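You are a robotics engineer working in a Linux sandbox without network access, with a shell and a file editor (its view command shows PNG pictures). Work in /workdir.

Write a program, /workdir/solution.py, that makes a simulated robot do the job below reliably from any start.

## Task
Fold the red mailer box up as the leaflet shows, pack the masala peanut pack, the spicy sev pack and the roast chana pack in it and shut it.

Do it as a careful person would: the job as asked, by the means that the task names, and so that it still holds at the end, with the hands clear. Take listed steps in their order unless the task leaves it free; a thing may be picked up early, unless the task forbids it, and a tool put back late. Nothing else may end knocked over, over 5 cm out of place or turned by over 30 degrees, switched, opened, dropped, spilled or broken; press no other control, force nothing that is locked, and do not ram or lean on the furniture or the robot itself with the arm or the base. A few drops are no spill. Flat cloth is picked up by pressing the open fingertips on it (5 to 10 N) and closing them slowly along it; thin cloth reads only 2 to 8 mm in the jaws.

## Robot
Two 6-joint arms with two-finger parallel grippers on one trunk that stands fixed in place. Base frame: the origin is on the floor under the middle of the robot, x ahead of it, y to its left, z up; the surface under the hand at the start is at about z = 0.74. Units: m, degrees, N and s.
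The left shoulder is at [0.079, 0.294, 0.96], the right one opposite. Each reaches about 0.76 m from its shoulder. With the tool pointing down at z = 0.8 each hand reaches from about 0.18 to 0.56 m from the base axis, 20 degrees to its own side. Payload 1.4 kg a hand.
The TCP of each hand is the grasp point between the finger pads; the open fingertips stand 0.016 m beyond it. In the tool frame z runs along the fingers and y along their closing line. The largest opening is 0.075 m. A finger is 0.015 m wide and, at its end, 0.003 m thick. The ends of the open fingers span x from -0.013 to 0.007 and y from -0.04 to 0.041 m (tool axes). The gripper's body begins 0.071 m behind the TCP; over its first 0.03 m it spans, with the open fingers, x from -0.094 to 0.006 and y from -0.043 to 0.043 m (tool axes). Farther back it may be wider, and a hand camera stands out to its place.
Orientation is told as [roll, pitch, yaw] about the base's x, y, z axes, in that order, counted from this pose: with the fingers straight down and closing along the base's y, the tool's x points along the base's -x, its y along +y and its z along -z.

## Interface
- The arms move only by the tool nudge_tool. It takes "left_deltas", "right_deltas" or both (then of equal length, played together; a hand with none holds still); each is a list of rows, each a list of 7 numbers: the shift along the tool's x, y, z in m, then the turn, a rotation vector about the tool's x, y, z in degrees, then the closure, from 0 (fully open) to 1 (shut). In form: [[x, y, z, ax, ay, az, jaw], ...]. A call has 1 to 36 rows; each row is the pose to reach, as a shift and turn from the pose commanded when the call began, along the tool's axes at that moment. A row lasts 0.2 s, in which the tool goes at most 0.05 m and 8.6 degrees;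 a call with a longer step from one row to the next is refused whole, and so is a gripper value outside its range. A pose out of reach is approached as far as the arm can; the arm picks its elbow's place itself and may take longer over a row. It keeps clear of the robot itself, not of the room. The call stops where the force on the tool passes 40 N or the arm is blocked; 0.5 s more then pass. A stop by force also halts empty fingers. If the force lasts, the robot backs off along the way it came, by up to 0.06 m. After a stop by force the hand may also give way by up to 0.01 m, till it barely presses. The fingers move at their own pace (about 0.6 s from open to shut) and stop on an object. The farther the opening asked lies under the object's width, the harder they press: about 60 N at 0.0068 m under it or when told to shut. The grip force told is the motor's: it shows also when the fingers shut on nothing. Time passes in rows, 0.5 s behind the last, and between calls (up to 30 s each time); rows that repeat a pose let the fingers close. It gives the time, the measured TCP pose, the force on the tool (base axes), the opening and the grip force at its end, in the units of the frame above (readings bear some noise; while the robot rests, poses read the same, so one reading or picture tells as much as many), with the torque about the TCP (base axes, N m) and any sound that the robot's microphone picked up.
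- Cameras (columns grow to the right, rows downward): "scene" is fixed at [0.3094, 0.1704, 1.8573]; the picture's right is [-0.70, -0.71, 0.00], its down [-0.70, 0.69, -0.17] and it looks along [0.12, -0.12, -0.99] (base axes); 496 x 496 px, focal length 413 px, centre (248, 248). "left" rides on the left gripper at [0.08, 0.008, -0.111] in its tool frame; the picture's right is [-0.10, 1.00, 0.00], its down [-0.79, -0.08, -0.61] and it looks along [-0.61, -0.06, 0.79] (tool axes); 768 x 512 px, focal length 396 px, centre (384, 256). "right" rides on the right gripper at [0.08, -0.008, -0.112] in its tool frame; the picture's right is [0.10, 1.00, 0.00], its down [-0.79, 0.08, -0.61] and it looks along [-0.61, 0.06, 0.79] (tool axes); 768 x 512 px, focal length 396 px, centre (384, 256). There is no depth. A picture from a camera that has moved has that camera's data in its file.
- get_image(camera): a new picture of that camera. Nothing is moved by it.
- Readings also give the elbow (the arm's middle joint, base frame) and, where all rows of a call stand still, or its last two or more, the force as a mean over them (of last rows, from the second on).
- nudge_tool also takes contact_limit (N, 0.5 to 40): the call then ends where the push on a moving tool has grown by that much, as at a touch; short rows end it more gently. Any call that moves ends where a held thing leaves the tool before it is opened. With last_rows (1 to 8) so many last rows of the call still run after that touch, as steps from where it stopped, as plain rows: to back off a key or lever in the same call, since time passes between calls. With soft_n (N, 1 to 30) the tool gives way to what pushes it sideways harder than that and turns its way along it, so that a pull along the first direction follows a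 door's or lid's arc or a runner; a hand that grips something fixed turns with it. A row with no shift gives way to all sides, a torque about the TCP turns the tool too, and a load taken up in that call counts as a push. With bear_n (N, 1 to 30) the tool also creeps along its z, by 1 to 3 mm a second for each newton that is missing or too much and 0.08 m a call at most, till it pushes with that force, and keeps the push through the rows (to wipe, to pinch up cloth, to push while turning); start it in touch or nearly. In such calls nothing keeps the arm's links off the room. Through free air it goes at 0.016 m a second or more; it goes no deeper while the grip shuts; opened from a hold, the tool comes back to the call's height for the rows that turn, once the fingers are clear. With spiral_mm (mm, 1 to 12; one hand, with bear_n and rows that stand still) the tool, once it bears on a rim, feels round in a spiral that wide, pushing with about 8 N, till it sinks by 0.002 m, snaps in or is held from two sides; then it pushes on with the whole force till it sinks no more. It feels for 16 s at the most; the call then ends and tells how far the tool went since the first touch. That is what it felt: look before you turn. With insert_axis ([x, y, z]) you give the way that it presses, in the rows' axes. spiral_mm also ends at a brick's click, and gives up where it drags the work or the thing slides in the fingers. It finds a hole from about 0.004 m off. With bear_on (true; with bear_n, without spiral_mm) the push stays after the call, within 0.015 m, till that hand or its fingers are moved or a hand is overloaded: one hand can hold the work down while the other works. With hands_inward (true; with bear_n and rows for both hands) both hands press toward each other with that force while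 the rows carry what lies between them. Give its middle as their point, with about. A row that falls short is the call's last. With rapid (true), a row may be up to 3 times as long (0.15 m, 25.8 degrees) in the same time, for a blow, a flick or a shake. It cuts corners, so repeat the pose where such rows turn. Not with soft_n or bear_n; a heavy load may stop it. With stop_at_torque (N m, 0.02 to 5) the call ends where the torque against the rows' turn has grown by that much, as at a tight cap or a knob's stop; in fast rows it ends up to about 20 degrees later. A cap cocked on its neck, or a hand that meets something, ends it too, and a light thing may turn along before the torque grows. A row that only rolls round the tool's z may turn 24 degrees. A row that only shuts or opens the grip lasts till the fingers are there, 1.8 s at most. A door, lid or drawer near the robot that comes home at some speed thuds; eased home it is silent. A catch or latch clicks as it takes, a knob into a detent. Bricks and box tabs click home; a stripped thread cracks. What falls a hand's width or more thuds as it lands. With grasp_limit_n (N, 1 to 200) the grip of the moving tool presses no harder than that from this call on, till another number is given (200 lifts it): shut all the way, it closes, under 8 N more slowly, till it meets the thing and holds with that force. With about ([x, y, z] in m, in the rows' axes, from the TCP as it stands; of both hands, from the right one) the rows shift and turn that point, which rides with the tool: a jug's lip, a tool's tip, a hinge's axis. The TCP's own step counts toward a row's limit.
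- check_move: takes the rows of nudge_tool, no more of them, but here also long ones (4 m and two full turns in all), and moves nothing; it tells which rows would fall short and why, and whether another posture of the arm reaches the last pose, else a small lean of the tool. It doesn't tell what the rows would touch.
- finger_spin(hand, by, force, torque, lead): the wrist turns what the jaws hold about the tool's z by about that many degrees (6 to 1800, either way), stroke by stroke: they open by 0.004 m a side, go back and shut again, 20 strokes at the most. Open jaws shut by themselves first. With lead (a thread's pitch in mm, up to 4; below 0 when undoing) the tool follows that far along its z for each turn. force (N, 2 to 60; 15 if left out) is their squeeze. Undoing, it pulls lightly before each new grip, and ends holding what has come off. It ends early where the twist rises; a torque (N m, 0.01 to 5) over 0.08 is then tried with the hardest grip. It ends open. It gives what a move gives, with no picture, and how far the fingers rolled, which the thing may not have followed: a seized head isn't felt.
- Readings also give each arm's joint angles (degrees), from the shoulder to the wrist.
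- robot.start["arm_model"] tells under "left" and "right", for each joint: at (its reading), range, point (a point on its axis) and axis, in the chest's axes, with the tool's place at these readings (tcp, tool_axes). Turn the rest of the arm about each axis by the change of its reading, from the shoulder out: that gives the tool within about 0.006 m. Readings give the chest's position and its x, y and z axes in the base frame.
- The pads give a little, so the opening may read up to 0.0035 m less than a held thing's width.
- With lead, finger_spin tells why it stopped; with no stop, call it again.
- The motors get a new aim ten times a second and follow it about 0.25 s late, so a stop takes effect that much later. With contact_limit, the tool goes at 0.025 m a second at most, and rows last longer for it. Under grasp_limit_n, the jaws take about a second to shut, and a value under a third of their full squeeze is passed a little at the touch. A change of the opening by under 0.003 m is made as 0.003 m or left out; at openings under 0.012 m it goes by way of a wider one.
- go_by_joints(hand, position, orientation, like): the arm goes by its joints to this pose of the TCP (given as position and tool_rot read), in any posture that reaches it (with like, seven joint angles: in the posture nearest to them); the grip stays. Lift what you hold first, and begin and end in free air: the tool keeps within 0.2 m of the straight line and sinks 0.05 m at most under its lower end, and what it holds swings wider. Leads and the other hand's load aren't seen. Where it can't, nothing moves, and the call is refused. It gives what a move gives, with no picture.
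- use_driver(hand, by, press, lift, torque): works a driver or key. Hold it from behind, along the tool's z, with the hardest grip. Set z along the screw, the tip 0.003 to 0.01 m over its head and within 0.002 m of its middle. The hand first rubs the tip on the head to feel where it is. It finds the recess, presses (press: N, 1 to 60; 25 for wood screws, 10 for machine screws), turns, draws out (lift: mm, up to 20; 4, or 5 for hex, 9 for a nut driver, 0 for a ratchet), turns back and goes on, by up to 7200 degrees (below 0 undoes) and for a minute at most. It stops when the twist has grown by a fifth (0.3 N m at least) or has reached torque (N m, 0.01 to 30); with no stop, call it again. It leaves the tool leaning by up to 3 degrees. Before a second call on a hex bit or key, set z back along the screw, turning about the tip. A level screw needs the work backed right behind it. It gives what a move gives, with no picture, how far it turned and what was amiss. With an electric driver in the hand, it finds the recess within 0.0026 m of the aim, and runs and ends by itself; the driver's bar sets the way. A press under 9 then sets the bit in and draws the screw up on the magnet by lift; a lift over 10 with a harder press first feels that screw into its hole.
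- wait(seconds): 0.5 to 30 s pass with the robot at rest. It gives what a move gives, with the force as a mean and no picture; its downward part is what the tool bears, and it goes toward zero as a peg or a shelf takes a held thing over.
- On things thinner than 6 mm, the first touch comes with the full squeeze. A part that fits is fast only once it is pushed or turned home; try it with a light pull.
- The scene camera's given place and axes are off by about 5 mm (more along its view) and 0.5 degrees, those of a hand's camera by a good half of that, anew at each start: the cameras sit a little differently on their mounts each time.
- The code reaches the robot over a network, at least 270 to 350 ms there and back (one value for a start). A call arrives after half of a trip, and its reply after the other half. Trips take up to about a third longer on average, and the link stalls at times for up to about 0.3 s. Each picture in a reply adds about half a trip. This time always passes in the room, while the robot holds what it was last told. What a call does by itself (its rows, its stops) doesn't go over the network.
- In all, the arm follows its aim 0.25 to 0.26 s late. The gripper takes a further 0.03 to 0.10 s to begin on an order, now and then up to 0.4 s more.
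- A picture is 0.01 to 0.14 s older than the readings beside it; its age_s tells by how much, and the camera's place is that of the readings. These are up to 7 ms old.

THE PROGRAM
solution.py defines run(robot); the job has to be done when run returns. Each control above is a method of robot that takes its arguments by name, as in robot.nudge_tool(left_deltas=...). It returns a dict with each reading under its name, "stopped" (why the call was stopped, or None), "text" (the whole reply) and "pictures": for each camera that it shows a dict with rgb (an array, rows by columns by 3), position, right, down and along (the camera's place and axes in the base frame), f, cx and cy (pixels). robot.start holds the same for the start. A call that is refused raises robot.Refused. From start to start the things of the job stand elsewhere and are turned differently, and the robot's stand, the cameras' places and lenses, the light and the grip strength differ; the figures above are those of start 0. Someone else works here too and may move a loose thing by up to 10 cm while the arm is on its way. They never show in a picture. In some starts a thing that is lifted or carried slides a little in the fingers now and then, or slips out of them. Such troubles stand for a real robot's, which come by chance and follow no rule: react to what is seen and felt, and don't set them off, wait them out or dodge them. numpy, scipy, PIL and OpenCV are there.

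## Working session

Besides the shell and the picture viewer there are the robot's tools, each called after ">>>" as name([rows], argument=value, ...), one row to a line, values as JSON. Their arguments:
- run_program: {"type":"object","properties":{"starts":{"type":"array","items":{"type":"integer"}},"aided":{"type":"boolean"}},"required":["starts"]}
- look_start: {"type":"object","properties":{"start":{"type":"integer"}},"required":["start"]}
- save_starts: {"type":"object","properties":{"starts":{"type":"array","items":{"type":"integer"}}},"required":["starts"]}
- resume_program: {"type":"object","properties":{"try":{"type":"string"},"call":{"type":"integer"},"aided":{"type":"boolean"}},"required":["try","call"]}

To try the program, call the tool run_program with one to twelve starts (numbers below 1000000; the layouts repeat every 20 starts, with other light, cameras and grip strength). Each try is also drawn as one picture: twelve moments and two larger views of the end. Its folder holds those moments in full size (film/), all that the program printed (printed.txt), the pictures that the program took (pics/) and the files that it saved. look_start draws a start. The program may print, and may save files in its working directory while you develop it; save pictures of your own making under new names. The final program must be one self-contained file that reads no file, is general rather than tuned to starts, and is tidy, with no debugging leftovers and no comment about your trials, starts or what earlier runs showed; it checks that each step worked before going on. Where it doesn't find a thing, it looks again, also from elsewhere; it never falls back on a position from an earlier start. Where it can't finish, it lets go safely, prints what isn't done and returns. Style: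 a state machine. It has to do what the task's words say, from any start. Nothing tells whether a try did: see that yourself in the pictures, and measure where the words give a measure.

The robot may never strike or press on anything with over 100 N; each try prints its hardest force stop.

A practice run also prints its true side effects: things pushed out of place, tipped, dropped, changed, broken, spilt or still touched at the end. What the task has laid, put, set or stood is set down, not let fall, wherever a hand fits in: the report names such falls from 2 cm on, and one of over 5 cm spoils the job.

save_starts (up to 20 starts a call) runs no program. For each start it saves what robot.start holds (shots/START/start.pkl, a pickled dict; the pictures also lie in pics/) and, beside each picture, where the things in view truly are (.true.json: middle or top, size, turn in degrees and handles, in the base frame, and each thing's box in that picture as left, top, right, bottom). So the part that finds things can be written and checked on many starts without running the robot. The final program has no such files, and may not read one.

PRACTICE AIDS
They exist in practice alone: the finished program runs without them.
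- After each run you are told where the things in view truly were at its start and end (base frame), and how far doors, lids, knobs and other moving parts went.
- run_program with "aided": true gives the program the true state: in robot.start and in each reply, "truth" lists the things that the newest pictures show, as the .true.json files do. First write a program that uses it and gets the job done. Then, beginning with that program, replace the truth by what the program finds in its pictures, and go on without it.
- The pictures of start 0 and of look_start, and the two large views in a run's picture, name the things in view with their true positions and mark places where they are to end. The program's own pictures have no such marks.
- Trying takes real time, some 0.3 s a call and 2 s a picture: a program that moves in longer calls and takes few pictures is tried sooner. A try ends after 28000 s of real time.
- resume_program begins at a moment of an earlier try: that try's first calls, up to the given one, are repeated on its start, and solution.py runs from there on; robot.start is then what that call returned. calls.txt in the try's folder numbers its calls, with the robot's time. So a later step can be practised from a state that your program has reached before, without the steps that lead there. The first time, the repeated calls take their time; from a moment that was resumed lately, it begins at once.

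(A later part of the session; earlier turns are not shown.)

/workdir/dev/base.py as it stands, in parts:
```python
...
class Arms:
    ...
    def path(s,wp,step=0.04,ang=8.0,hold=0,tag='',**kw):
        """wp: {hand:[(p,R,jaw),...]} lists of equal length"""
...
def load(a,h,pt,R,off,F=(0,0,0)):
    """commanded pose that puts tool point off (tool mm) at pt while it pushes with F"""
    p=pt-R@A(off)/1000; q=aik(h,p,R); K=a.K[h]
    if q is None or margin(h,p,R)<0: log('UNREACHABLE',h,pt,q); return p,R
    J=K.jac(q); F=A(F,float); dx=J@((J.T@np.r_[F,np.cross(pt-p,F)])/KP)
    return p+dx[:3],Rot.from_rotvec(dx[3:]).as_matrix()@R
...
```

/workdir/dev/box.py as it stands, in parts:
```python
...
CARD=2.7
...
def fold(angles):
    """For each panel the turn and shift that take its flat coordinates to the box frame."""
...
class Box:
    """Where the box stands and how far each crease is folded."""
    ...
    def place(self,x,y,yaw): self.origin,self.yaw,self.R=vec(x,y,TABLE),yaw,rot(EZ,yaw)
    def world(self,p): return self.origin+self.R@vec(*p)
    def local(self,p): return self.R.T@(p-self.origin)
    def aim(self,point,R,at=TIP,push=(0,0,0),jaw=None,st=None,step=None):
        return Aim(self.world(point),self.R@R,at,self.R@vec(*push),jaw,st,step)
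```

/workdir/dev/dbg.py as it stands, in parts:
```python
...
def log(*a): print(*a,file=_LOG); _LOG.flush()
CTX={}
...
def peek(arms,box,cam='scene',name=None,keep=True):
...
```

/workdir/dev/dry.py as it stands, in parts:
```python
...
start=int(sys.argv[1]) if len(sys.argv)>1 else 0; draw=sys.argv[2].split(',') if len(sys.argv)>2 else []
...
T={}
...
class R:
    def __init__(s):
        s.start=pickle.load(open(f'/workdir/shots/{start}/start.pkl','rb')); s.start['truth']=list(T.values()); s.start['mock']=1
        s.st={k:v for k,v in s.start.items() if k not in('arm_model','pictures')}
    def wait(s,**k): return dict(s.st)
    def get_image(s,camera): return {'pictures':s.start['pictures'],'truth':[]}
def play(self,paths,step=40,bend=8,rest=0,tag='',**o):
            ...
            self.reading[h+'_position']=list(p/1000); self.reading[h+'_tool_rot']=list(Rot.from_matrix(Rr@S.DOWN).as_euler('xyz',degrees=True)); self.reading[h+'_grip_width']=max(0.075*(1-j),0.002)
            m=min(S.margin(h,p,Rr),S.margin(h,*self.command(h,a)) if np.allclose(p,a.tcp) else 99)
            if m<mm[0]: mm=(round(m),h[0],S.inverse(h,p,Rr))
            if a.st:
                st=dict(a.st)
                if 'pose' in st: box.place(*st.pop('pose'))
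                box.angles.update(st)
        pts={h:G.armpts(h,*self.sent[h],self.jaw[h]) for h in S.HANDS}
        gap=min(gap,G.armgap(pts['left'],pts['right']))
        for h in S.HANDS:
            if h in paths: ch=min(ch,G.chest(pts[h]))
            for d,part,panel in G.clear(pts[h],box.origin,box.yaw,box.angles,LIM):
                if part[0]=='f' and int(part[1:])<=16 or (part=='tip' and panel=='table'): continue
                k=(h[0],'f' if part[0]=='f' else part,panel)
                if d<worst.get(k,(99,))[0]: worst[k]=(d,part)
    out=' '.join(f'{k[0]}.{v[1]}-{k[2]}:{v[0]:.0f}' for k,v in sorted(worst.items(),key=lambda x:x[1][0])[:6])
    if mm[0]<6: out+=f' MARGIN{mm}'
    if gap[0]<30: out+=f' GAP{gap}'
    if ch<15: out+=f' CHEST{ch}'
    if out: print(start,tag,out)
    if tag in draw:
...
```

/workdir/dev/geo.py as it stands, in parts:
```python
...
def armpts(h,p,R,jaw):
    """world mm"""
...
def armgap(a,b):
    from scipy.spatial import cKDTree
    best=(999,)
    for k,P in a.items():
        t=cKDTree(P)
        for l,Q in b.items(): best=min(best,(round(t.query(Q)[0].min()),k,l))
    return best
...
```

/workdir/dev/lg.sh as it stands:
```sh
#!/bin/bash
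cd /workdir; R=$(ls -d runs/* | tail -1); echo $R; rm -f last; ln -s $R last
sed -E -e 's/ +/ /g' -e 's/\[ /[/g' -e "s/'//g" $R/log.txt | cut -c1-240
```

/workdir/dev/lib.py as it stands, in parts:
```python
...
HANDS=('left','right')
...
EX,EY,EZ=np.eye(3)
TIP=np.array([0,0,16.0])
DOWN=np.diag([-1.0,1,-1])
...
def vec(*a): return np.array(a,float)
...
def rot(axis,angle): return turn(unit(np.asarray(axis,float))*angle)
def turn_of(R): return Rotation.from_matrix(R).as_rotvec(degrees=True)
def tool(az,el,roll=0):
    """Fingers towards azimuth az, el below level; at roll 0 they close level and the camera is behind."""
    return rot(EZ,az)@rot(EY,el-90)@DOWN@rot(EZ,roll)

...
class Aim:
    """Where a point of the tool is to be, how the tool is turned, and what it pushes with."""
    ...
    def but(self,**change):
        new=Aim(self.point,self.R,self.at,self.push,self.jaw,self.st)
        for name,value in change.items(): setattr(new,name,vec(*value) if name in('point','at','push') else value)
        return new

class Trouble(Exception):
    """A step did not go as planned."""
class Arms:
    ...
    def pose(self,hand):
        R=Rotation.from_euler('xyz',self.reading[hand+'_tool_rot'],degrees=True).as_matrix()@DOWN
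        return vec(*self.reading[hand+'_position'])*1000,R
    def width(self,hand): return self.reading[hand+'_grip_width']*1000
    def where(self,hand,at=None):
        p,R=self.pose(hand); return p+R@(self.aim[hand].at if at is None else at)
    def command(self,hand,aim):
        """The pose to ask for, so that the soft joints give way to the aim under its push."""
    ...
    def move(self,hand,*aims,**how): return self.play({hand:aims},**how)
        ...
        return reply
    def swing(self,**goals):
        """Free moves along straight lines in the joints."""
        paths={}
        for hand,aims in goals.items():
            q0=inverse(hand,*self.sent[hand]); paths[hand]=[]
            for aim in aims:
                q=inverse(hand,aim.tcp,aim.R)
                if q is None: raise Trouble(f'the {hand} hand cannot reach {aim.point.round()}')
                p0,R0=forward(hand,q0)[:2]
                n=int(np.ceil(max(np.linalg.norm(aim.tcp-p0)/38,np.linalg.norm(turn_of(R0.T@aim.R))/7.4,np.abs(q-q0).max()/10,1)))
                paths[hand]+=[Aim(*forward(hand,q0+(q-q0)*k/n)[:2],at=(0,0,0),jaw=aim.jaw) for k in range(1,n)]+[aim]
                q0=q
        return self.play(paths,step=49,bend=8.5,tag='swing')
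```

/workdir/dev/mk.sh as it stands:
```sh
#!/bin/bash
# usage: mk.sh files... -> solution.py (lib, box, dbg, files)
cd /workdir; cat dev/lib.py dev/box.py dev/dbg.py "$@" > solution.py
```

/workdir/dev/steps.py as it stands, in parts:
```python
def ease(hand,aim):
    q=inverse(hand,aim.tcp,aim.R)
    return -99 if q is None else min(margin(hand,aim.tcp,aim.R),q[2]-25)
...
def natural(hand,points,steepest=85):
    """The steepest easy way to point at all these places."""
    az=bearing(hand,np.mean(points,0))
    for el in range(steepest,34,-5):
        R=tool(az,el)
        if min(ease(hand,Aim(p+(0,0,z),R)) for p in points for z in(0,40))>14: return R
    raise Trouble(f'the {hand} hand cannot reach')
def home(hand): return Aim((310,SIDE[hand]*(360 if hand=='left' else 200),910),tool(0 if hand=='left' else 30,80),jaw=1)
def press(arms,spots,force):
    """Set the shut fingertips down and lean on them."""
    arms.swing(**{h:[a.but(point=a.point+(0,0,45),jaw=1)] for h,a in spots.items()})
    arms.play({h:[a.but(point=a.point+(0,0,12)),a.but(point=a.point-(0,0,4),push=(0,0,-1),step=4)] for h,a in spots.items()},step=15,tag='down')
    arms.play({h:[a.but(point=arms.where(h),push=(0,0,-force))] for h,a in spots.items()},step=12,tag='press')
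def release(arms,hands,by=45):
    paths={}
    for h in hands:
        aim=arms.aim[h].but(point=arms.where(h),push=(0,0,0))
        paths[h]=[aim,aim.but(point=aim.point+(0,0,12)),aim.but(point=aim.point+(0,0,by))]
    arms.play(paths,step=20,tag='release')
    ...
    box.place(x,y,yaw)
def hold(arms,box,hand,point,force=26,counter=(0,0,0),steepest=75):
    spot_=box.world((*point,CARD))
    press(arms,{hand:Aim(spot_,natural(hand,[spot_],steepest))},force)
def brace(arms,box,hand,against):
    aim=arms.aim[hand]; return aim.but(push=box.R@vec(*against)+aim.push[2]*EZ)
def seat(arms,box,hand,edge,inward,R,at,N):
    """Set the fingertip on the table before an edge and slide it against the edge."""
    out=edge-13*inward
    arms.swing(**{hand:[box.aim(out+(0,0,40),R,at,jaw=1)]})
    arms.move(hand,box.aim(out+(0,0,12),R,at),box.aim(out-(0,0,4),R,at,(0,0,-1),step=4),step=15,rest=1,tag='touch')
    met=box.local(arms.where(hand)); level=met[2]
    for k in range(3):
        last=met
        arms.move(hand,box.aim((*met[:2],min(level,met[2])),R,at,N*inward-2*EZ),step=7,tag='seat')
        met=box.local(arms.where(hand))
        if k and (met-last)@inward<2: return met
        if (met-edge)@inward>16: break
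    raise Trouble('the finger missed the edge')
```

```bash
cd /workdir; dev/lg.sh | grep -v -e down -e press -e release -e shove
```

```text
runs/028_start0
 SEE {} ([0.411, 0.198, 0.742], 37.0, 0)
 SEE {} ([0.403, 0.116, 0.742], 75.0, 0)
t34 counter l at[26.6 25.3 3.3] e[-3.4 2.7 -2.3] F[-5.5 0.3 -24.6] w0.0
t39 touch r at[-134.8 22.2 1.2] e[-0.2 0.2 5.2] F[0.5 -0.4 -3.7] w0.0
t43 seat r at[-121.7 22. 2.5] e[13.1 -0.2 1.3] F[8.2 -0.3 -1.1] w0.0
t44 seat r at[-121.3 22.6 2.4] e[0.4 0.6 1.2] F[9.8 -0.2 -2.4] w0.0
t46 lift r at[-120.6 22.1 9. ] e[-0.1 -0.5 -4.7] F[9.8 0.2 2.9] w0.0
 SEE g10 {front: 5.0} ([0.403, 0.116, 0.741], 75.0, 0)
t48 lift r at[-119.9 22.1 13.4] e[-0.5 -0.5 -5.9] F[10. 0.2 2.9] w0.0
 SEE g15 {front: 8.9} ([0.403, 0.116, 0.741], 75.0, 0)
t50 lift r at[-119.1 22.3 17.5] e[-1.3 -0.3 -7.3] F[10. 0.3 2.4] w0.0
 SEE g20 {front: 12.8} ([0.403, 0.116, 0.741], 75.0, 0)
t52 lift r at[-52. 17. 41.7] e[61.2 -5.6 6.5] F[1.8 0.2 2.9] w0.0
 SEE g30 {} ([0.403, 0.116, 0.741], 75.0, 0)
```

```bash
cd /workdir; grep -n "" last/calls.txt | sed -n 10,16p; python3 - <<'E'
s=open('dev/lib.py').read()
s=s.replace("    def swing(self,**goals):",'''    def settle(self,hand):
        """Command the pose that the hand has, so that all later shifts count from a known pose."""
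        p,R=self.pose(hand)
        angles=Rotation.from_matrix(R@DOWN).as_euler('xyz',degrees=True)
        self.reading=self.robot.go_by_joints(hand=hand,position=[*map(float,p/1000)],orientation=[*map(float,angles)])
        self.sent[hand]=(p,R)
    def swing(self,**goals):''')
open('dev/lib.py','w').write(s)
s=open('dev/dry.py').read()
s=s.replace("    def wait(s,**k)","    def go_by_joints(s,**k): return dict(s.st)\n    def wait(s,**k)")
open('dev/dry.py','w').write(s)
s=open('dev/steps.py').read()
s=s.replace("R,at,N):","R,at,N,jaw=1):").replace("box.aim(out+(0,0,40),R,at,jaw=1)","box.aim(out+(0,0,40),R,at,jaw=jaw)")
open('dev/steps.py','w').write(s)
E
cat > dev/beg.py <<'E'
def begin(robot,pose=None):
    arms=Arms(robot); box=Box(*(pose or (424,196,-11.7))); CTX['box']=box
    b=[t for t in robot.start.get('truth',[]) if t['name']=='red mailer box']
    if b and robot.start.get('mock') and not pose: box.place(b[0]['centre'][0]*1000,b[0]['centre'][1]*1000,b[0]['yaw']+90)
    if pose and not robot.start.get('mock'):
        for h in HANDS:
            before=arms.pose(h)[0]; arms.settle(h); log('settle',h,arms.pose(h)[0]-before,arms.reading['time'])
    return arms,box
E
cat > dev/e16.py <<'E'
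def run(robot):
    arms,box=begin(robot,(403,116,75))
    arms.swing(right=[home('right').but(point=(330,-100,880))])
    hold(arms,box,'left',(35,22),30,steepest=70)
    arms.move('left',brace(arms,box,'left',(-7,0,0)),tag='counter')
    for jaw,N,tilt in ((0.3,10,6),(1,17,0)):
      try:
        Y=22; R=rot(EY,-tilt)@tool(-105,75); at=vec(4,-PAD*(1-jaw)*np.sign(R[:,1]@EX),16); edge=vec(-121.6,Y,0)
        met=seat(arms,box,'right',edge,EX,R,at,N,jaw)
        shift=met-edge
        def tip(a):
            Rp,tp=fold({'front':a})['front']
            return box.aim(Rp@edge+tp+shift,R,at,Rp@(N*EX+4.5*min(1,a/14)*EZ),st={'front':a})
        for a in (8,12,15,18,21,25,30,35,45):
            arms.move('right',tip(a),step=4,tag='lift')
            ang=peek(arms,box,'right',f'g{N}_{a}',keep=False)
            if ang.get('front',a)<a/3: raise Trouble('lost')
        here=box.local(arms.where('right'))
        arms.move('right',box.aim(here+(-15,0,0),R,at),step=12,tag='back'); peek(arms,box,'right','h',keep=False)
        return
      except Trouble as e:
        log(e); release(arms,['right'])
E
dev/mk.sh dev/steps.py dev/beg.py dev/e16.py; python3 dev/dry.py 0
```

```text
10:10 22.6 s nudge_tool
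11:11 24.7 s nudge_tool
12:12 25.0 s get_image
13:13 27.2 s nudge_tool
14:14 28.6 s nudge_tool
15:15 31.1 s nudge_tool
16:16 33.3 s nudge_toolTraceback (most recent call last):
  File "/workdir/dev/dry.py", line 54, in <module>
    S.run(R())
    ~~~~~^^^^^
  File "/workdir/solution.py", line 292, in run
    Y=22; R=rot(EY,-tilt)@tool(-105,75); at=vec(4,-PAD*(1-jaw)*np.sign(R[:,1]@EX),16); edge=vec(-121.6,Y,0)
                                                   ^^^
NameError: name 'PAD' is not defined
```

```bash
cd /workdir; sed -i 's/^TIP=np.array/PAD=37.5                                                   # half the largest opening\nTIP=np.array/' dev/lib.py; dev/mk.sh dev/steps.py dev/beg.py dev/e16.py; python3 dev/dry.py 0
```

```text
0 lift  GAP(28, 'wrist', 'wrist')
```

>>> resume_program(try="028_start0", call=12, aided=true)

```text
start 0: the program crashed; ended at 48 s after 12 calls; force stops 0; side effects: gift is still touched; gift front is still touched; picture: runs/029_start0/film.png
truly, at the start (base frame, m): red mailer box middle [0.424, 0.196, 0.741], turned -102.0 degrees; masala peanut pack middle [0.352, -0.226, 0.757], turned -77.0 degrees; red mailer box inside top [0.427, 0.195, 0.743], turned -102.0 degrees; spicy sev pack middle [0.426, -0.205, 0.757], turned -74.0 degrees; roast chana pack middle [0.499, -0.184, 0.757], turned -71.0 degrees; red mailer box front wall middle [0.337, 0.214, 0.741], turned to 0.0 degrees (shut 90.0, open 0.0); red mailer box right front ear middle [0.314, 0.101, 0.741], turned to -0.0 degrees (shut 90.0, open 0.0); red mailer box right outer wall middle [0.398, 0.072, 0.741], turned to -0.0 degrees (shut 90.0, open 0.0); red mailer box left front ear middle [0.361, 0.326, 0.741], turned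 to -0.0 degrees (shut 90.0, open 0.0); red mailer box right wall top middle [0.391, 0.037, 0.741], turned to 0.0 degrees (shut 90.0, open 0.0); red mailer box back wall middle [0.511, 0.178, 0.741], turned to -0.0 degrees (shut 90.0, open 0.0); red mailer box left outer wall middle [0.449, 0.319, 0.741], turned to -0.0 degrees (shut 90.0, open 0.0); red mailer box right back ear middle [0.486, 0.065, 0.741], turned to 0.0 degrees (shut 90.0, open 0.0); red mailer box right inner wall middle [0.384, 0.003, 0.741], turned to 0.0 degrees (shut 90.0, open 0.0); red mailer box left wall top middle [0.456, 0.354, 0.741], turned to 0.0 degrees (shut 90.0, open 0.0); red mailer box left back ear middle [0.533, 0.291, 0.741], turned to 0.0 degrees (shut 90.0, open 0.0)
truly, at the end (base frame, m): red mailer box middle [0.403, 0.116, 0.741], turned -15.0 degrees; masala peanut pack middle [0.352, -0.226, 0.757], turned -77.0 degrees; red mailer box inside top [0.404, 0.12, 0.743], turned -15.0 degrees; spicy sev pack middle [0.426, -0.205, 0.757], turned -74.0 degrees; roast chana pack middle [0.499, -0.184, 0.757], turned -71.0 degrees; red mailer box front wall middle [0.38, 0.031, 0.741], turned to -0.0 degrees (shut 90.0, open 0.0); red mailer box back wall middle [0.426, 0.202, 0.741], turned to 0.0 degrees (shut 90.0, open 0.0); red mailer box left back ear middle [0.315, 0.231, 0.742], turned to 0.1 degrees (shut 90.0, open 0.0); red mailer box left front ear middle [0.269, 0.061, 0.742], turned to 0.0 degrees (shut 90.0, open 0.0); red mailer box left outer wall middle [0.281, 0.149, 0.742], turned to 0.0 degrees (shut 90.0, open 0.0); red mailer box right front ear middle [0.492, 0.002, 0.742], turned to 0.0 degrees (shut 90.0, open 0.0); red mailer box left wall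 top middle [0.247, 0.158, 0.742], turned to 0.0 degrees (shut 90.0, open 0.0); red mailer box lid middle [0.449, 0.287, 0.742], turned to 0.0 degrees (shut 90.0, open 0.0); red mailer box right back ear middle [0.537, 0.171, 0.742], turned to 0.1 degrees (shut 90.0, open 0.0); red mailer box left lid wing middle [0.346, 0.314, 0.742], turned to 0.1 degrees (shut 90.0, open 0.0); red mailer box right outer wall middle [0.525, 0.084, 0.742], turned to 0.0 degrees (shut 90.0, open 0.0)
truly, parts that move: red mailer box front wall turns from 90 (shut) to 0 (open) degrees: 0 at the start, 0 to 0 on the way, -0 at the end; red mailer box right front ear turns from 90 (shut) to 0 (open) degrees: -0 at the start, -0 to -0 on the way, 0 at the end; red mailer box right outer wall turns from 90 (shut) to 0 (open) degrees: -0 at the start, -0 to 0.1 on the way, 0 at the end; red mailer box left front ear turns from 90 (shut) to 0 (open) degrees: -0 at the start, -0 to -0 on the way, 0 at the end; red mailer box right wall top turns from 90 (shut) to 0 (open) degrees: 0 at the start, 0 to 0.1 on the way, 0.1 at the end; red mailer box back wall turns from 90 (shut) to 0 (open) degrees: -0 at the start, -0 to -0 on the way, 0 at the end; red mailer box left outer wall turns from 90 (shut) to 0 (open) degrees: -0 at the start, -0 to -0 on the way, 0 at the end; red mailer box right back ear turns from 90 (shut) to 0 (open) degrees: 0 at the start, 0 to 0.1 on the way, 0.1 at the end
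Traceback (most recent call last):
  File "solution.py", line 294, in run
    met=seat(arms,box,'right',edge,EX,R,at,N,jaw)
  File "solution.py", line 273, in seat
    arms.move(hand,box.aim((*met[:2],min(level,met[2])),R,at,N*inward-2*EZ),step=7,tag='seat')
    ~~~~~~~~~^^^^^^^^^^^^^^^^^^^^^^^^^^^^^^^^^^^^^^^^^^^^^^^^^^^^^^^^^^^^^^^^^^^^^^^^^^^^^^^^^
  File "solution.py", line 105, in move
    def move(self,hand,*aims,**how): return self.play({hand:aims},**how)
                                            ~~~~~~~~~^^^^^^^^^^^^^^^^^^^
  File "solution.py", line 130, in play
    if reply['stopped'] or short: raise Trouble(reply['stopped'] or '; '.join(f'{k}: {reply[k]}' for k in short))
                                  ^^^^^^^^^^^^^^^^^^^^^^^^^^^^^^^^^^^^^^^^^^^^^^^^^^^^^^^^^^^^^^^^^^^^^^^^^^^^^^^
<run_path>.Trouble: right hand out of reach, approached as far as the arm can: row 1 (row 1: the arm would meet the other arm; short by 0.004 m and 0.0 degrees)

During handling of the above exception, another exception occurred:

Traceback (most recent call last):
  File "solution.py", line 307, in run
    log(e); release(arms,['right'])
            ~~~~~~~^^^^^^^^^^^^^^^^
  File "solution.py", line 244, in release
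    arms.play(paths,step=20,tag='release')
    ~~~~~~~~~^^^^^^^^^^^^^^^^^^^^^^^^^^^^^
  File "solution.py", line 130, in play
    if reply['stopped'] or short: raise Trouble(reply['stopped'] or '; '.join(f'{k}: {reply[k]}' for k in short))
                                  ^^^^^^^^^^^^^^^^^^^^^^^^^^^^^^^^^^^^^^^^^^^^^^^^^^^^^^^^^^^^^^^^^^^^^^^^^^^^^^^
<run_path>.Trouble: right hand out of reach, approached as far as the arm can: row 1 (row 1: the arm would meet the other arm; short by 0.002 m and 3.0 degrees)
```

```bash
cd /workdir; dev/lg.sh | grep -v -e down -e press -e release -e shove
```

```text
runs/029_start0
settle left [0.1 0.3 -0.2] 26.2
settle right [-0.7 0.9 1.2] 27.2
t37 counter l at[31.7 30.4 2. ] e[-4.2 7.9 -4.3] F[-6.3 0.5 -28.2] w0.0
t42 touch r at[-134.7 22.4 1.3] e[-0.1 0.4 5.3] F[0.4 -0.3 -3.6] w52.0
t46 seat r at[-118.9 21.9 3. ] e[15.8 -0.5 1.8] F[7.9 -0.2 -0.9] w52.6
t46 seat r at[-118.9 22.1 3. ] e[0. 0.1 1.7] F[0. 0. 0.] w52.7
 {right hand out of reach, approached as far as the arm can: row 1 (row 1: the arm would meet the other arm; short by 0.004 m and 0.0 degrees)}
right hand out of reach, approached as far as the arm can: row 1 (row 1: the arm would meet the other arm; short by 0.004 m and 0.0 degrees)
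 {right hand out of reach, approached as far as the arm can: row 1 (row 1: the arm would meet the other arm; short by 0.002 m and 3.0 degrees)}
```

```bash
cd /workdir
python3 - <<'E'
s=open('dev/dry.py').read()
s=s.replace("        gap=min(gap,G.armgap(pts['left'],pts['right']))\n","""        gap=min(gap,G.armgap(pts['left'],pts['right']))
        if any(self.aim[h].push.any() for h in S.HANDS):
            cmd={h:G.armpts(h,*self.command(h,self.aim[h]),self.jaw[h]) if np.allclose(self.sent[h][0],self.aim[h].tcp) else pts[h] for h in S.HANDS}
            gap=min(gap,G.armgap(cmd['left'],cmd['right'])+('cc',),G.armgap(pts['left'],cmd['right'])+('ac',),G.armgap(cmd['left'],pts['right'])+('ca',))
""")
open('dev/dry.py','w').write(s)
E
python3 dev/dry.py 0 | head -4; sed -i "s/(35,22),30/(72,22),30/; s/(-7,0,0)/(-4,0,0)/" dev/e16.py; dev/mk.sh dev/steps.py dev/beg.py dev/e16.py; echo; python3 dev/dry.py 0
```

```text
0 seat  GAP(1, 'body', 'tip', 'ac')
0 seat  GAP(1, 'body', 'tip', 'ac')
0 lift  GAP(0, 'body', 'tip', 'ac')
0 lift  GAP(0, 'body', 'tip', 'ac')

0 lift  GAP(23, 'body', 'tip', 'ac')
0 lift  GAP(19, 'body', 'tip', 'ac')
0 lift  GAP(17, 'body', 'tip', 'ac')
0 lift  GAP(16, 'body', 'tip', 'ac')
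0 lift  GAP(16, 'body', 'tip', 'ac')
0 lift  GAP(16, 'body', 'tip', 'ac')
0 lift  GAP(15, 'body', 'tip', 'ac')
0 lift  GAP(15, 'body', 'tip', 'ac')
0 lift  GAP(15, 'body', 'tip', 'ac')
```

```bash
cd /workdir; python3 - <<'E'
s=open('dev/steps.py').read()
s=s.replace("""def hold(arms,box,hand,point,force=26,counter=(0,0,0),steepest=75):
    spot_=box.world((*point,CARD))
    press(arms,{hand:Aim(spot_,natural(hand,[spot_],steepest))},force)""","""def hold(arms,box,hand,point,R,force=26):
    press(arms,{hand:box.aim((*point,CARD),R)},force)""")
open('dev/steps.py','w').write(s)
E
sed -i "s/(72,22),30,steepest=70/(68,22),rot(EY,15)@tool(-90,82),30/" dev/e16.py; dev/mk.sh dev/steps.py dev/beg.py dev/e16.py; python3 dev/dry.py 0
```

```text
(no output)
```

>>> resume_program(try="028_start0", call=12, aided=true)

```text
start 0: the program ran to its end; ended at 67 s after 21 calls; force stops 0; side effects: gift back is still touched; picture: runs/030_start0/film.png
truly, at the start (base frame, m): red mailer box middle [0.424, 0.196, 0.741], turned -102.0 degrees; masala peanut pack middle [0.352, -0.226, 0.757], turned -77.0 degrees; red mailer box inside top [0.427, 0.195, 0.743], turned -102.0 degrees; spicy sev pack middle [0.426, -0.205, 0.757], turned -74.0 degrees; roast chana pack middle [0.499, -0.184, 0.757], turned -71.0 degrees; red mailer box front wall middle [0.337, 0.214, 0.741], turned to 0.0 degrees (shut 90.0, open 0.0); red mailer box right front ear middle [0.314, 0.101, 0.741], turned to -0.0 degrees (shut 90.0, open 0.0); red mailer box right outer wall middle [0.398, 0.072, 0.741], turned to -0.0 degrees (shut 90.0, open 0.0); red mailer box left front ear middle [0.361, 0.326, 0.741], turned to -0.0 degrees (shut 90.0, open 0.0);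 red mailer box right wall top middle [0.391, 0.037, 0.741], turned to 0.0 degrees (shut 90.0, open 0.0); red mailer box back wall middle [0.511, 0.178, 0.741], turned to -0.0 degrees (shut 90.0, open 0.0); red mailer box left outer wall middle [0.449, 0.319, 0.741], turned to -0.0 degrees (shut 90.0, open 0.0); red mailer box right back ear middle [0.486, 0.065, 0.741], turned to 0.0 degrees (shut 90.0, open 0.0); red mailer box right inner wall middle [0.384, 0.003, 0.741], turned to 0.0 degrees (shut 90.0, open 0.0); red mailer box left wall top middle [0.456, 0.354, 0.741], turned to 0.0 degrees (shut 90.0, open 0.0); red mailer box left back ear middle [0.533, 0.291, 0.741], turned to 0.0 degrees (shut 90.0, open 0.0)
truly, at the end (base frame, m): red mailer box middle [0.407, 0.127, 0.742], turned -14.0 degrees; masala peanut pack middle [0.352, -0.226, 0.757], turned -77.0 degrees; red mailer box inside top [0.408, 0.131, 0.743], turned -14.0 degrees; spicy sev pack middle [0.426, -0.205, 0.757], turned -74.0 degrees; roast chana pack middle [0.499, -0.184, 0.757], turned -71.0 degrees; red mailer box back wall middle [0.428, 0.213, 0.741], turned to -0.0 degrees (shut 90.0, open 0.0); red mailer box front wall middle [0.385, 0.041, 0.742], turned to 1.0 degrees (shut 90.0, open 0.0); red mailer box left back ear middle [0.316, 0.24, 0.742], turned to 0.2 degrees (shut 90.0, open 0.0); red mailer box lid middle [0.449, 0.298, 0.741], turned to 0.0 degrees (shut 90.0, open 0.0); red mailer box left front ear middle [0.274, 0.07, 0.742], turned to 0.0 degrees (shut 90.0, open 0.0); red mailer box left outer wall middle [0.284, 0.157, 0.742], turned to 0.5 degrees (shut 90.0, open 0.0); red mailer box left lid wing middle [0.346, 0.324, 0.742], turned to 0.1 degrees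 (shut 90.0, open 0.0); red mailer box right back ear middle [0.539, 0.184, 0.742], turned to 0.2 degrees (shut 90.0, open 0.0); red mailer box left wall top middle [0.249, 0.166, 0.742], turned to 0.0 degrees (shut 90.0, open 0.0); red mailer box right front ear middle [0.497, 0.014, 0.742], turned to 0.0 degrees (shut 90.0, open 0.0); red mailer box right outer wall middle [0.529, 0.097, 0.742], turned to 0.5 degrees (shut 90.0, open 0.0)
truly, parts that move: red mailer box front wall turns from 90 (shut) to 0 (open) degrees: 0 at the start, 0 to 2 on the way, 1 at the end; red mailer box right front ear turns from 90 (shut) to 0 (open) degrees: -0 at the start, -0 to -0 on the way, 0 at the end; red mailer box right outer wall turns from 90 (shut) to 0 (open) degrees: -0 at the start, -0 to 0.5 on the way, 0.5 at the end; red mailer box left front ear turns from 90 (shut) to 0 (open) degrees: -0 at the start, -0 to -0 on the way, 0 at the end; red mailer box right wall top turns from 90 (shut) to 0 (open) degrees: 0 at the start, 0 to 0.1 on the way, 0.1 at the end; red mailer box back wall turns from 90 (shut) to 0 (open) degrees: -0 at the start, -0 to 1.7 on the way, -0 at the end; red mailer box left outer wall turns from 90 (shut) to 0 (open) degrees: -0 at the start, -0 to 0.5 on the way, 0.5 at the end; red mailer box right back ear turns from 90 (shut) to 0 (open) degrees: 0 at the start, 0 to 0.2 on the way, 0.2 at the end
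```

```bash
cd /workdir; dev/lg.sh | grep -v -e down -e press -e release -e shove
```

```text
runs/030_start0
settle left [0. 0.3 -0.2] 26.2
settle right [0. 0. 0.1] 27.2
t36 counter l at[66.1 27.2 -1.1] e[-2.2 4.4 -4.3] F[-3.2 0.4 -27.1] w0.0
t42 touch r at[-134.4 22.2 1.2] e[0.2 0.2 5.2] F[0.3 -0.2 -3.5] w52.0
t45 seat r at[-118.3 21.2 3.6] e[16.1 -1.1 2.4] F[8. -0.2 -1.2] w52.7
t46 seat r at[-118.1 21.8 3.3] e[0.2 0.6 2. ] F[9.7 -0. -2.6] w52.8
t49 lift r at[-117.4 21.7 10. ] e[0.3 -0.1 -2.4] F[10.1 -0.1 2.1] w52.8
 SEE g10_8 {front: 0.6, back: 1.7} ([0.403, 0.117, 0.743], 75.0, 2)
lost
t55 touch r at[-133.1 23. 1.1] e[1.5 1. 5.1] F[0.3 -0.5 -3.5] w0.0
t60 seat r at[-115.5 23.9 2.9] e[17.7 0.9 1.8] F[14.5 -0.4 -0.7] w0.0
t62 seat r at[-114.8 24.3 2.6] e[0.7 0.4 1.5] F[16.8 -0.1 -2.4] w0.0
t64 lift r at[-107.9 22.8 8.9] e[6.4 -1.5 -2.8] F[16.2 0.2 2. ] w0.0
 SEE g17_8 {back: 1.1, front: 2.0} ([0.406, 0.127, 0.743], 76.0, 1)
lost
```

```bash
cd /workdir; sed -i "s/(68,22),rot(EY,15)/(0,22),rot(EY,20)/; s/((0.3,10,6),(1,17,0))/((0.6,10,8),(1,15,0))/; s/(8,12,15,18,21,25,30,35,45)/(8,12,15,18,21,25,30,35)/" dev/e16.py; dev/mk.sh dev/steps.py dev/beg.py dev/e16.py; python3 dev/dry.py 0
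```

```text
0 seat  GAP(12, 'body', 'tip', 'ac')
0 seat  GAP(12, 'body', 'tip', 'ac')
0 lift  GAP(5, 'body', 'tip', 'ac')
0 lift  GAP(1, 'body', 'tip', 'ac')
0 lift  GAP(1, 'body', 'tip', 'ac')
0 lift  GAP(2, 'body', 'tip', 'ac')
0 lift  GAP(1, 'body', 'tip', 'ac')
0 lift  GAP(2, 'body', 'tip', 'ac')
0 lift  GAP(3, 'body', 'tip', 'ac')
0 lift  GAP(2, 'body', 'tip', 'ac')
```

```bash
cd /workdir; cat > /tmp/g.py <<'E'
import sys; sys.path.insert(0,'/workdir/dev')
from geo import *
exec(open('/workdir/dev/steps.py').read())
cmd=lambda h,a:Arms.command(None,h,a)
def gaps(l,r,jl,jr):
    P=lambda h,a,j,c:armpts(h,*(cmd(h,a) if c else (a.tcp,a.R)),j)
    return [(n,armgap(P('left',l,jl,n[0]=='c'),P('right',r,jr,n[1]=='c'))) for n in('aa','ac','ca','cc')]
b=Box(403,116,75); s=b.world((35.9,22.5,6.3)); l=Aim(s,natural('left',[s],70),push=b.R@vec(-7,0,-30))
R=rot(EY,-6)@tool(-105,75); at=vec(4,-PAD*.7*np.sign(R[:,1]@EX),16)
for x in(-134.7,-122.9): print(x,gaps(l,b.aim((x,22,1.3),R,at,(10,0,-2)),1,0.3))
for hx,hy,tilt,haz in((0,22,20,-90),(0,22,30,-90),(0,50,20,-90),(0,-10,20,-90),(0,22,25,-70),(0,22,25,-110)):
    l=b.aim((hx,hy,3),rot(EY,tilt)@tool(haz,82),push=(-4,0,-28))
    R=tool(-105,75); r=b.aim((-115,22,25),R,vec(4,0,16),(15,0,0))
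    print(hx,hy,tilt,haz,ease('left',l),gaps(l,r,1,1))
E
python3 /tmp/g.py
```

```text
-134.7 [('aa', (45, 'wrist', 'wrist')), ('ac', (1, 'body', 'tip')), ('ca', (41, 'body', 'tip')), ('cc', (6, 'wrist', 'tip'))]
-122.9 [('aa', (33, 'wrist', 'wrist')), ('ac', (1, 'body', 'tip')), ('ca', (30, 'body', 'tip')), ('cc', (2, 'wrist', 'tip'))]
0 22 20 -90 65.00648979060102 [('aa', (54, 'body', 'body')), ('ac', (1, 'body', 'tip')), ('ca', (48, 'wrist', 'wrist')), ('cc', (5, 'wrist', 'body'))]
0 22 30 -90 58.220178757737166 [('aa', (68, 'body', 'body')), ('ac', (1, 'body', 'tip')), ('ca', (78, 'wrist', 'wrist')), ('cc', (32, 'body', 'tip'))]
0 50 20 -90 56.91653886974727 [('aa', (54, 'body', 'body')), ('ac', (1, 'body', 'tip')), ('ca', (52, 'wrist', 'wrist')), ('cc', (13, 'wrist', 'body'))]
0 -10 20 -90 61.15460198639818 [('aa', (57, 'wrist', 'wrist')), ('ac', (1, 'body', 'tip')), ('ca', (49, 'arm', 'wrist')), ('cc', (5, 'wrist', 'body'))]
0 22 25 -70 64.79151667220394 [('aa', (58, 'body', 'body')), ('ac', (1, 'body', 'tip')), ('ca', (69, 'wrist', 'wrist')), ('cc', (24, 'wrist', 'body'))]
0 22 25 -110 60.89041501500775 [('aa', (60, 'body', 'body')), ('ac', (1, 'body', 'tip')), ('ca', (58, 'wrist', 'wrist')), ('cc', (13, 'wrist', 'body'))]
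```

```bash
cd /workdir; sed -i "s/,G.armgap(pts\['left'\],cmd\['right'\])+('ac',),G.armgap(cmd\['left'\],pts\['right'\])+('ca',))/)/" dev/dry.py; sed -i "s/rot(EY,20)@tool(-90,82)/rot(EY,30)@tool(-80,82)/" dev/e16.py; dev/mk.sh dev/steps.py dev/beg.py dev/e16.py; python3 dev/dry.py 0
```

```text
(no output)
```

>>> resume_program(try="028_start0", call=12, aided=true)

```text
start 0: the program crashed; ended at 72 s after 27 calls; force stops 0; side effects: gift is still touched; picture: runs/031_start0/film.png
truly, at the start (base frame, m): red mailer box middle [0.424, 0.196, 0.741], turned -102.0 degrees; masala peanut pack middle [0.352, -0.226, 0.757], turned -77.0 degrees; red mailer box inside top [0.427, 0.195, 0.743], turned -102.0 degrees; spicy sev pack middle [0.426, -0.205, 0.757], turned -74.0 degrees; roast chana pack middle [0.499, -0.184, 0.757], turned -71.0 degrees; red mailer box front wall middle [0.337, 0.214, 0.741], turned to 0.0 degrees (shut 90.0, open 0.0); red mailer box right front ear middle [0.314, 0.101, 0.741], turned to -0.0 degrees (shut 90.0, open 0.0); red mailer box right outer wall middle [0.398, 0.072, 0.741], turned to -0.0 degrees (shut 90.0, open 0.0); red mailer box left front ear middle [0.361, 0.326, 0.741], turned to -0.0 degrees (shut 90.0, open 0.0); red mailer box right wall top middle [0.391, 0.037, 0.741], turned to 0.0 degrees (shut 90.0, open 0.0); red mailer box back wall middle [0.511, 0.178, 0.741], turned to -0.0 degrees (shut 90.0, open 0.0); red mailer box left outer wall middle [0.449, 0.319, 0.741], turned to -0.0 degrees (shut 90.0, open 0.0); red mailer box right back ear middle [0.486, 0.065, 0.741], turned to 0.0 degrees (shut 90.0, open 0.0); red mailer box right inner wall middle [0.384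, 0.003, 0.741], turned to 0.0 degrees (shut 90.0, open 0.0); red mailer box left wall top middle [0.456, 0.354, 0.741], turned to 0.0 degrees (shut 90.0, open 0.0); red mailer box left back ear middle [0.533, 0.291, 0.741], turned to 0.0 degrees (shut 90.0, open 0.0)
truly, at the end (base frame, m): red mailer box middle [0.405, 0.123, 0.741], turned -15.0 degrees; masala peanut pack middle [0.352, -0.226, 0.757], turned -77.0 degrees; red mailer box inside top [0.406, 0.127, 0.743], turned -15.0 degrees; spicy sev pack middle [0.426, -0.205, 0.757], turned -74.0 degrees; roast chana pack middle [0.499, -0.184, 0.757], turned -71.0 degrees; red mailer box back wall middle [0.429, 0.209, 0.742], turned to 0.0 degrees (shut 90.0, open 0.0); red mailer box left outer wall middle [0.284, 0.155, 0.742], turned to 0.1 degrees (shut 90.0, open 0.0); red mailer box front wall middle [0.382, 0.037, 0.742], turned to 0.1 degrees (shut 90.0, open 0.0); red mailer box left back ear middle [0.317, 0.237, 0.742], turned to 0.1 degrees (shut 90.0, open 0.0); red mailer box left front ear middle [0.272, 0.068, 0.742], turned to 0.0 degrees (shut 90.0, open 0.0); red mailer box left wall top middle [0.249, 0.165, 0.742], turned to 0.0 degrees (shut 90.0, open 0.0); red mailer box right outer wall middle [0.527, 0.09, 0.742], turned to 0.2 degrees (shut 90.0, open 0.0); red mailer box right back ear middle [0.539, 0.177, 0.742], turned to 0.1 degrees (shut 90.0, open 0.0); red mailer box lid middle [0.451, 0.293, 0.742], turned to -0.0 degrees (shut 90.0, open 0.0); red mailer box right front ear middle [0.494, 0.008, 0.742], turned to 0.0 degrees (shut 90.0, open 0.0); red mailer box left inner wall middle [0.215, 0.174, 0.742], turned to -0.0 degrees (shut 90.0, open 0.0)
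truly, parts that move: red mailer box front wall turns from 90 (shut) to 0 (open) degrees: 0 at the start, 0 to 7.8 on the way, 0.1 at the end; red mailer box right front ear turns from 90 (shut) to 0 (open) degrees: -0 at the start, -0 to -0 on the way, 0 at the end; red mailer box right outer wall turns from 90 (shut) to 0 (open) degrees: -0 at the start, -0 to 0.2 on the way, 0.2 at the end; red mailer box left front ear turns from 90 (shut) to 0 (open) degrees: -0 at the start, -0 to -0 on the way, 0 at the end; red mailer box right wall top turns from 90 (shut) to 0 (open) degrees: 0 at the start, 0 to 0.1 on the way, 0.1 at the end; red mailer box back wall turns from 90 (shut) to 0 (open) degrees: -0 at the start, -0 to -0 on the way, 0 at the end; red mailer box left outer wall turns from 90 (shut) to 0 (open) degrees: -0 at the start, -0 to 0.1 on the way, 0.1 at the end; red mailer box right back ear turns from 90 (shut) to 0 (open) degrees: 0 at the start, 0 to 0.1 on the way, 0.1 at the end
Traceback (most recent call last):
  File "solution.py", line 301, in run
    if ang.get('front',a)<a/3: raise Trouble('lost')
                               ^^^^^^^^^^^^^^^^^^^^^
<run_path>.Trouble: lost

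During handling of the above exception, another exception occurred:

Traceback (most recent call last):
  File "solution.py", line 306, in run
    log(e); release(arms,['right'])
            ~~~~~~~^^^^^^^^^^^^^^^^
  File "solution.py", line 244, in release
    arms.play(paths,step=20,tag='release')
    ~~~~~~~~~^^^^^^^^^^^^^^^^^^^^^^^^^^^^^
  File "solution.py", line 130, in play
    if reply['stopped'] or short: raise Trouble(reply['stopped'] or '; '.join(f'{k}: {reply[k]}' for k in short))
                                  ^^^^^^^^^^^^^^^^^^^^^^^^^^^^^^^^^^^^^^^^^^^^^^^^^^^^^^^^^^^^^^^^^^^^^^^^^^^^^^^
<run_path>.Trouble: right hand out of reach, approached as far as the arm can: row 5 (row 5: the arm can't take that pose from this posture; short by 0.011 m and 2.0 degrees)
```

```bash
cd /workdir; dev/lg.sh | grep -v -e down -e release -e shove
```

```text
runs/031_start0
settle left [0.1 0.3 -0.2] 26.2
settle right [-0.4 -0.2 -0.4] 27.2
t36 press l at[3.1 28.5 -2.1] e[2.7 4.8 -5.1] F[0.3 0.3 -28.5] w0.0
t37 counter l at[-0.1 28.3 -1.4] e[-0.5 4.6 -4.5] F[-2.8 0.3 -27.6] w0.0
t42 touch r at[-135.4 22.8 0.9] e[-0.8 0.8 4.9] F[0.7 -0.4 -3.9] w30.0
t45 seat r at[-118.6 22.1 3.6] e[16.8 -0.7 2.7] F[7.6 -0.2 -0.6] w30.6
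t47 seat r at[-117.9 22.7 3.1] e[0.7 0.6 2.1] F[10.1 -0.4 -3.1] w30.8
t49 lift r at[-117.3 22.3 8.1] e[0.1 -0.4 -4. ] F[9.8 0.1 3. ] w30.8
 SEE g10_8 {front: 3.7} ([0.403, 0.116, 0.741], 75.0, 0)
t51 lift r at[-116.9 22.6 13.3] e[-0.1 -0.1 -3.4] F[10.2 -0. 3.1] w30.9
 SEE g10_12 {front: 7.8} ([0.403, 0.116, 0.741], 75.0, 0)
t52 lift r at[-22.8 4.1 71. ] e[93.2 -18.6 51. ] F[1.2 0.4 -1. ] w30.0
 SEE g10_15 {} ([0.403, 0.116, 0.741], 75.0, 0)
lost
t60 touch r at[-135.1 23.4 1.2] e[-0.5 1.4 5.2] F[0.6 -0.6 -3.9] w0.0
t64 seat r at[-119.7 24.1 2.8] e[15.4 0.7 1.6] F[12.9 -0.4 -1. ] w0.0
t66 seat r at[-119.3 24.6 3.2] e[0.4 0.5 2. ] F[14.9 -0.2 -2.7] w0.0
t68 lift r at[-118.5 24.3 8.6] e[0.4 -0.3 -3.7] F[14.9 -0. 2. ] w0.0
 SEE g15_8 {front: 4.0} ([0.403, 0.117, 0.741], 75.0, 0)
t69 lift r at[2.6 9.5 67.3] e[120.8 -15.1 50.5] F[0.6 0.4 2.2] w0.0
 SEE g15_12 {} ([0.405, 0.123, 0.741], 75.0, 0)
lost
 {right hand out of reach, approached as far as the arm can: "row 5 (row 5: the arm cant take that pose from this posture; short by 0.011 m and 2.0 degrees)"}
```

```bash
cd /workdir; python3 - <<'E'
import pickle,numpy as np,cv2
ims=[]
for f in ('runs/031_start0/g10_8','runs/031_start0/g10_12','runs/031_start0/g15_8','runs/028_start0/g10','runs/028_start0/g15','runs/028_start0/g20'):
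    im=pickle.load(open(f+'_right.pkl','rb'))['pic']['rgb'][::-1,::-1,::-1]
    cx=384 if 'g10_' not in f else 384+38
    im=np.ascontiguousarray(im[255:335,cx-45:cx+45]); im=np.clip((im/255.)**0.6*255,0,255).astype(np.uint8)
    im=cv2.resize(im,None,fx=4.5,fy=4.5,interpolation=cv2.INTER_CUBIC); cv2.putText(im,f[5:],(4,14),0,0.5,(0,255,255),1); ims.append(im)
cv2.imwrite('/tmp/m.png',np.vstack([np.hstack(ims[:3]),np.hstack(ims[3:])]))
E
```

```text
(no output)
```

View /tmp/m.png

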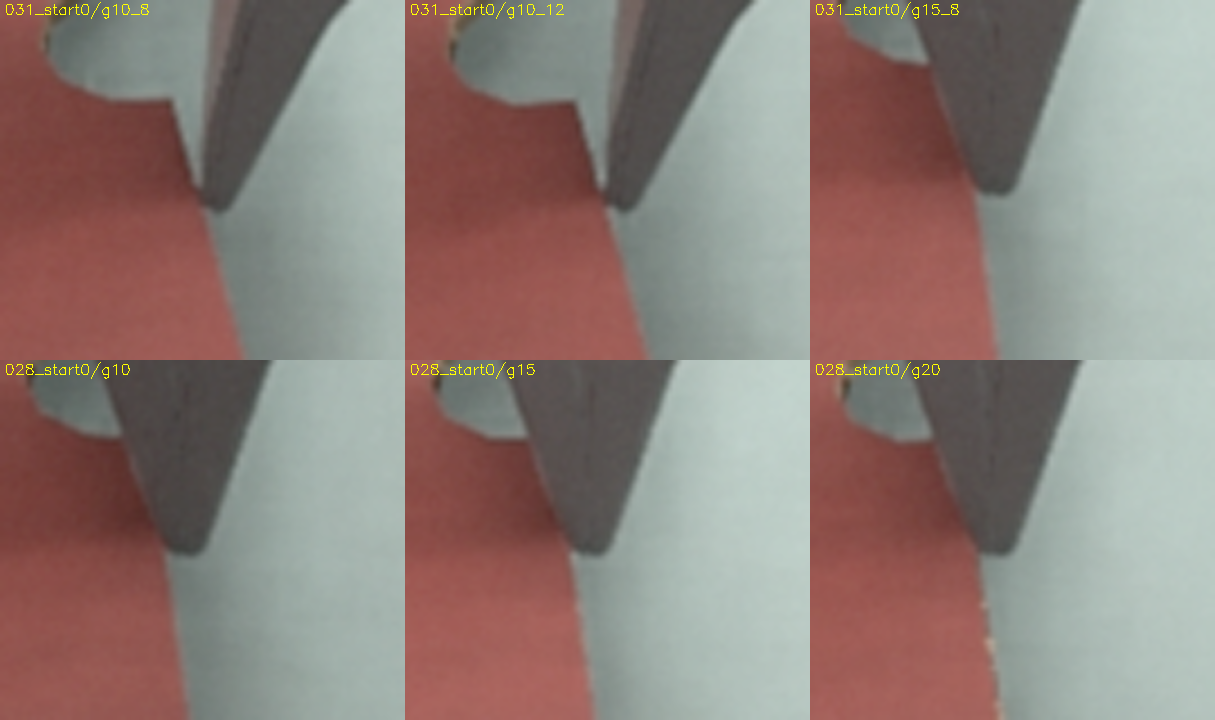

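```bash
cd /workdir; cat > dev/e17.py <<'E'
def run(robot):
    arms,box=begin(robot,(403,116,75)); h='left'
    arms.swing(right=[home('right').but(point=(300,-150,900))])
    R=tool(-96,82); s=np.sign(R[:,1]@EX); thumb=vec(4,s*PAD,16); mid=vec(4,0,16); Y=30
    spot_=vec(-88,Y,1.4)
    arms.swing(left=[box.aim(spot_+(0,0,45),R,mid,jaw=0)])
    arms.move(h,box.aim(spot_+(0,0,14),R,mid),box.aim(spot_-(0,0,4),R,mid,(0,0,-1),step=4),step=15,tag='touch')
    for k in range(2):
        p,Rm=arms.pose(h)
        arms.move(h,Aim(p+Rm@mid,Rm,mid,(0,0,-26)),step=10,tag='level'); log('   turn',turn_of(box.R.T@arms.pose(h)[1]@R.T))
    p,Rm=arms.pose(h); share=vec(4,s*PAD*0.65,16)
    arms.move(h,Aim(p+Rm@share,Rm,share,(0,0,-26)),step=10,tag='share'); log('   turn',turn_of(box.R.T@arms.pose(h)[1]@R.T))
    peek(arms,box,h,'a',keep=False)
    arms.move(h,arms.aim[h].but(jaw=1),grasp_limit_n=10,tag='shut'); log(arms.reading['left_grip_force'])
    peek(arms,box,h,'b',keep=False)
    if robot.start.get('mock'): arms.jaw[h]=0.03
    thumb=vec(4,s*(arms.width(h)/2+1 if not robot.start.get('mock') else 37),16); p,Rm=arms.pose(h); foot=p+Rm@thumb
    for a in (4,8,12,16,20,25,30,35,40):
        arms.move(h,Aim(foot,rot(box.R@EY,a)@Rm,thumb,(0,0,-24),st={'front':a}),step=8,bend=3,tag='turn')
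        ang=peek(arms,box,h,f'g{a}',keep=False)
    arms.move(h,arms.aim[h].but(jaw=0),tag='open'); peek(arms,box,h,'h',keep=False)
    release(arms,[h]); peek(arms,box,h,'i',keep=False)
E
dev/mk.sh dev/steps.py dev/beg.py dev/e17.py; sed -i "s/s.st={k:v for/s.st={'left_grip_force':0,**{k:v for/; s/if k not in('arm_model','pictures')}$/if k not in('arm_model','pictures')}}/" dev/dry.py; python3 dev/dry.py 0
```

```text
(no output)
```

>>> resume_program(try="028_start0", call=12, aided=true)

```text
start 0: the program ran to its end; ended at 67 s after 33 calls; force stops 0; side effects: none; picture: runs/032_start0/film.png
truly, at the start (base frame, m): red mailer box middle [0.424, 0.196, 0.741], turned -102.0 degrees; masala peanut pack middle [0.352, -0.226, 0.757], turned -77.0 degrees; red mailer box inside top [0.427, 0.195, 0.743], turned -102.0 degrees; spicy sev pack middle [0.426, -0.205, 0.757], turned -74.0 degrees; roast chana pack middle [0.499, -0.184, 0.757], turned -71.0 degrees; red mailer box front wall middle [0.337, 0.214, 0.741], turned to 0.0 degrees (shut 90.0, open 0.0); red mailer box right front ear middle [0.314, 0.101, 0.741], turned to -0.0 degrees (shut 90.0, open 0.0); red mailer box right outer wall middle [0.398, 0.072, 0.741], turned to -0.0 degrees (shut 90.0, open 0.0); red mailer box left front ear middle [0.361, 0.326, 0.741], turned to -0.0 degrees (shut 90.0, open 0.0); red mailer box right wall top middle [0.391, 0.037, 0.741], turned to 0.0 degrees (shut 90.0, open 0.0); red mailer box back wall middle [0.511, 0.178, 0.741], turned to -0.0 degrees (shut 90.0, open 0.0); red mailer box left outer wall middle [0.449, 0.319, 0.741], turned to -0.0 degrees (shut 90.0, open 0.0); red mailer box right back ear middle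 [0.486, 0.065, 0.741], turned to 0.0 degrees (shut 90.0, open 0.0); red mailer box right inner wall middle [0.384, 0.003, 0.741], turned to 0.0 degrees (shut 90.0, open 0.0); red mailer box left wall top middle [0.456, 0.354, 0.741], turned to 0.0 degrees (shut 90.0, open 0.0); red mailer box left back ear middle [0.533, 0.291, 0.741], turned to 0.0 degrees (shut 90.0, open 0.0)
truly, at the end (base frame, m): red mailer box middle [0.4, 0.109, 0.742], turned -15.0 degrees; masala peanut pack middle [0.352, -0.226, 0.757], turned -77.0 degrees; red mailer box inside top [0.401, 0.113, 0.743], turned -15.0 degrees; spicy sev pack middle [0.426, -0.205, 0.757], turned -74.0 degrees; roast chana pack middle [0.499, -0.184, 0.757], turned -71.0 degrees; red mailer box front wall middle [0.377, 0.023, 0.742], turned to 0.2 degrees (shut 90.0, open 0.0); red mailer box left front ear middle [0.266, 0.054, 0.742], turned to 0.0 degrees (shut 90.0, open 0.0); red mailer box left outer wall middle [0.278, 0.141, 0.742], turned to 0.0 degrees (shut 90.0, open 0.0); red mailer box left wall top middle [0.243, 0.15, 0.742], turned to 0.0 degrees (shut 90.0, open 0.0); red mailer box right front ear middle [0.489, -0.005, 0.742], turned to 0.0 degrees (shut 90.0, open 0.0); red mailer box back wall middle [0.423, 0.195, 0.742], turned to 0.0 degrees (shut 90.0, open 0.0); red mailer box left back ear middle [0.311, 0.223, 0.742], turned to 0.1 degrees (shut 90.0, open 0.0); red mailer box right outer wall middle [0.522, 0.077, 0.742], turned to 0.0 degrees (shut 90.0, open 0.0); red mailer box left inner wall middle [0.209, 0.159, 0.742], turned to -0.0 degrees (shut 90.0, open 0.0); red mailer box right wall top middle [0.556, 0.068, 0.742], turned to 0.1 degrees (shut 90.0, open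 0.0); pack tray middle [0.426, -0.205, 0.747], turned -74.0 degrees
truly, parts that move: red mailer box front wall turns from 90 (shut) to 0 (open) degrees: 0 at the start, 0 to 12.4 on the way, 0.2 at the end; red mailer box right front ear turns from 90 (shut) to 0 (open) degrees: -0 at the start, -0 to -0 on the way, 0 at the end; red mailer box right outer wall turns from 90 (shut) to 0 (open) degrees: -0 at the start, -0 to 0.1 on the way, 0 at the end; red mailer box left front ear turns from 90 (shut) to 0 (open) degrees: -0 at the start, -0 to -0 on the way, 0 at the end; red mailer box right wall top turns from 90 (shut) to 0 (open) degrees: 0 at the start, 0 to 0.1 on the way, 0.1 at the end; red mailer box back wall turns from 90 (shut) to 0 (open) degrees: -0 at the start, -0 to -0 on the way, 0 at the end; red mailer box left outer wall turns from 90 (shut) to 0 (open) degrees: -0 at the start, -0 to -0 on the way, 0 at the end; red mailer box right back ear turns from 90 (shut) to 0 (open) degrees: 0 at the start, 0 to 0.1 on the way, 0.1 at the end
```

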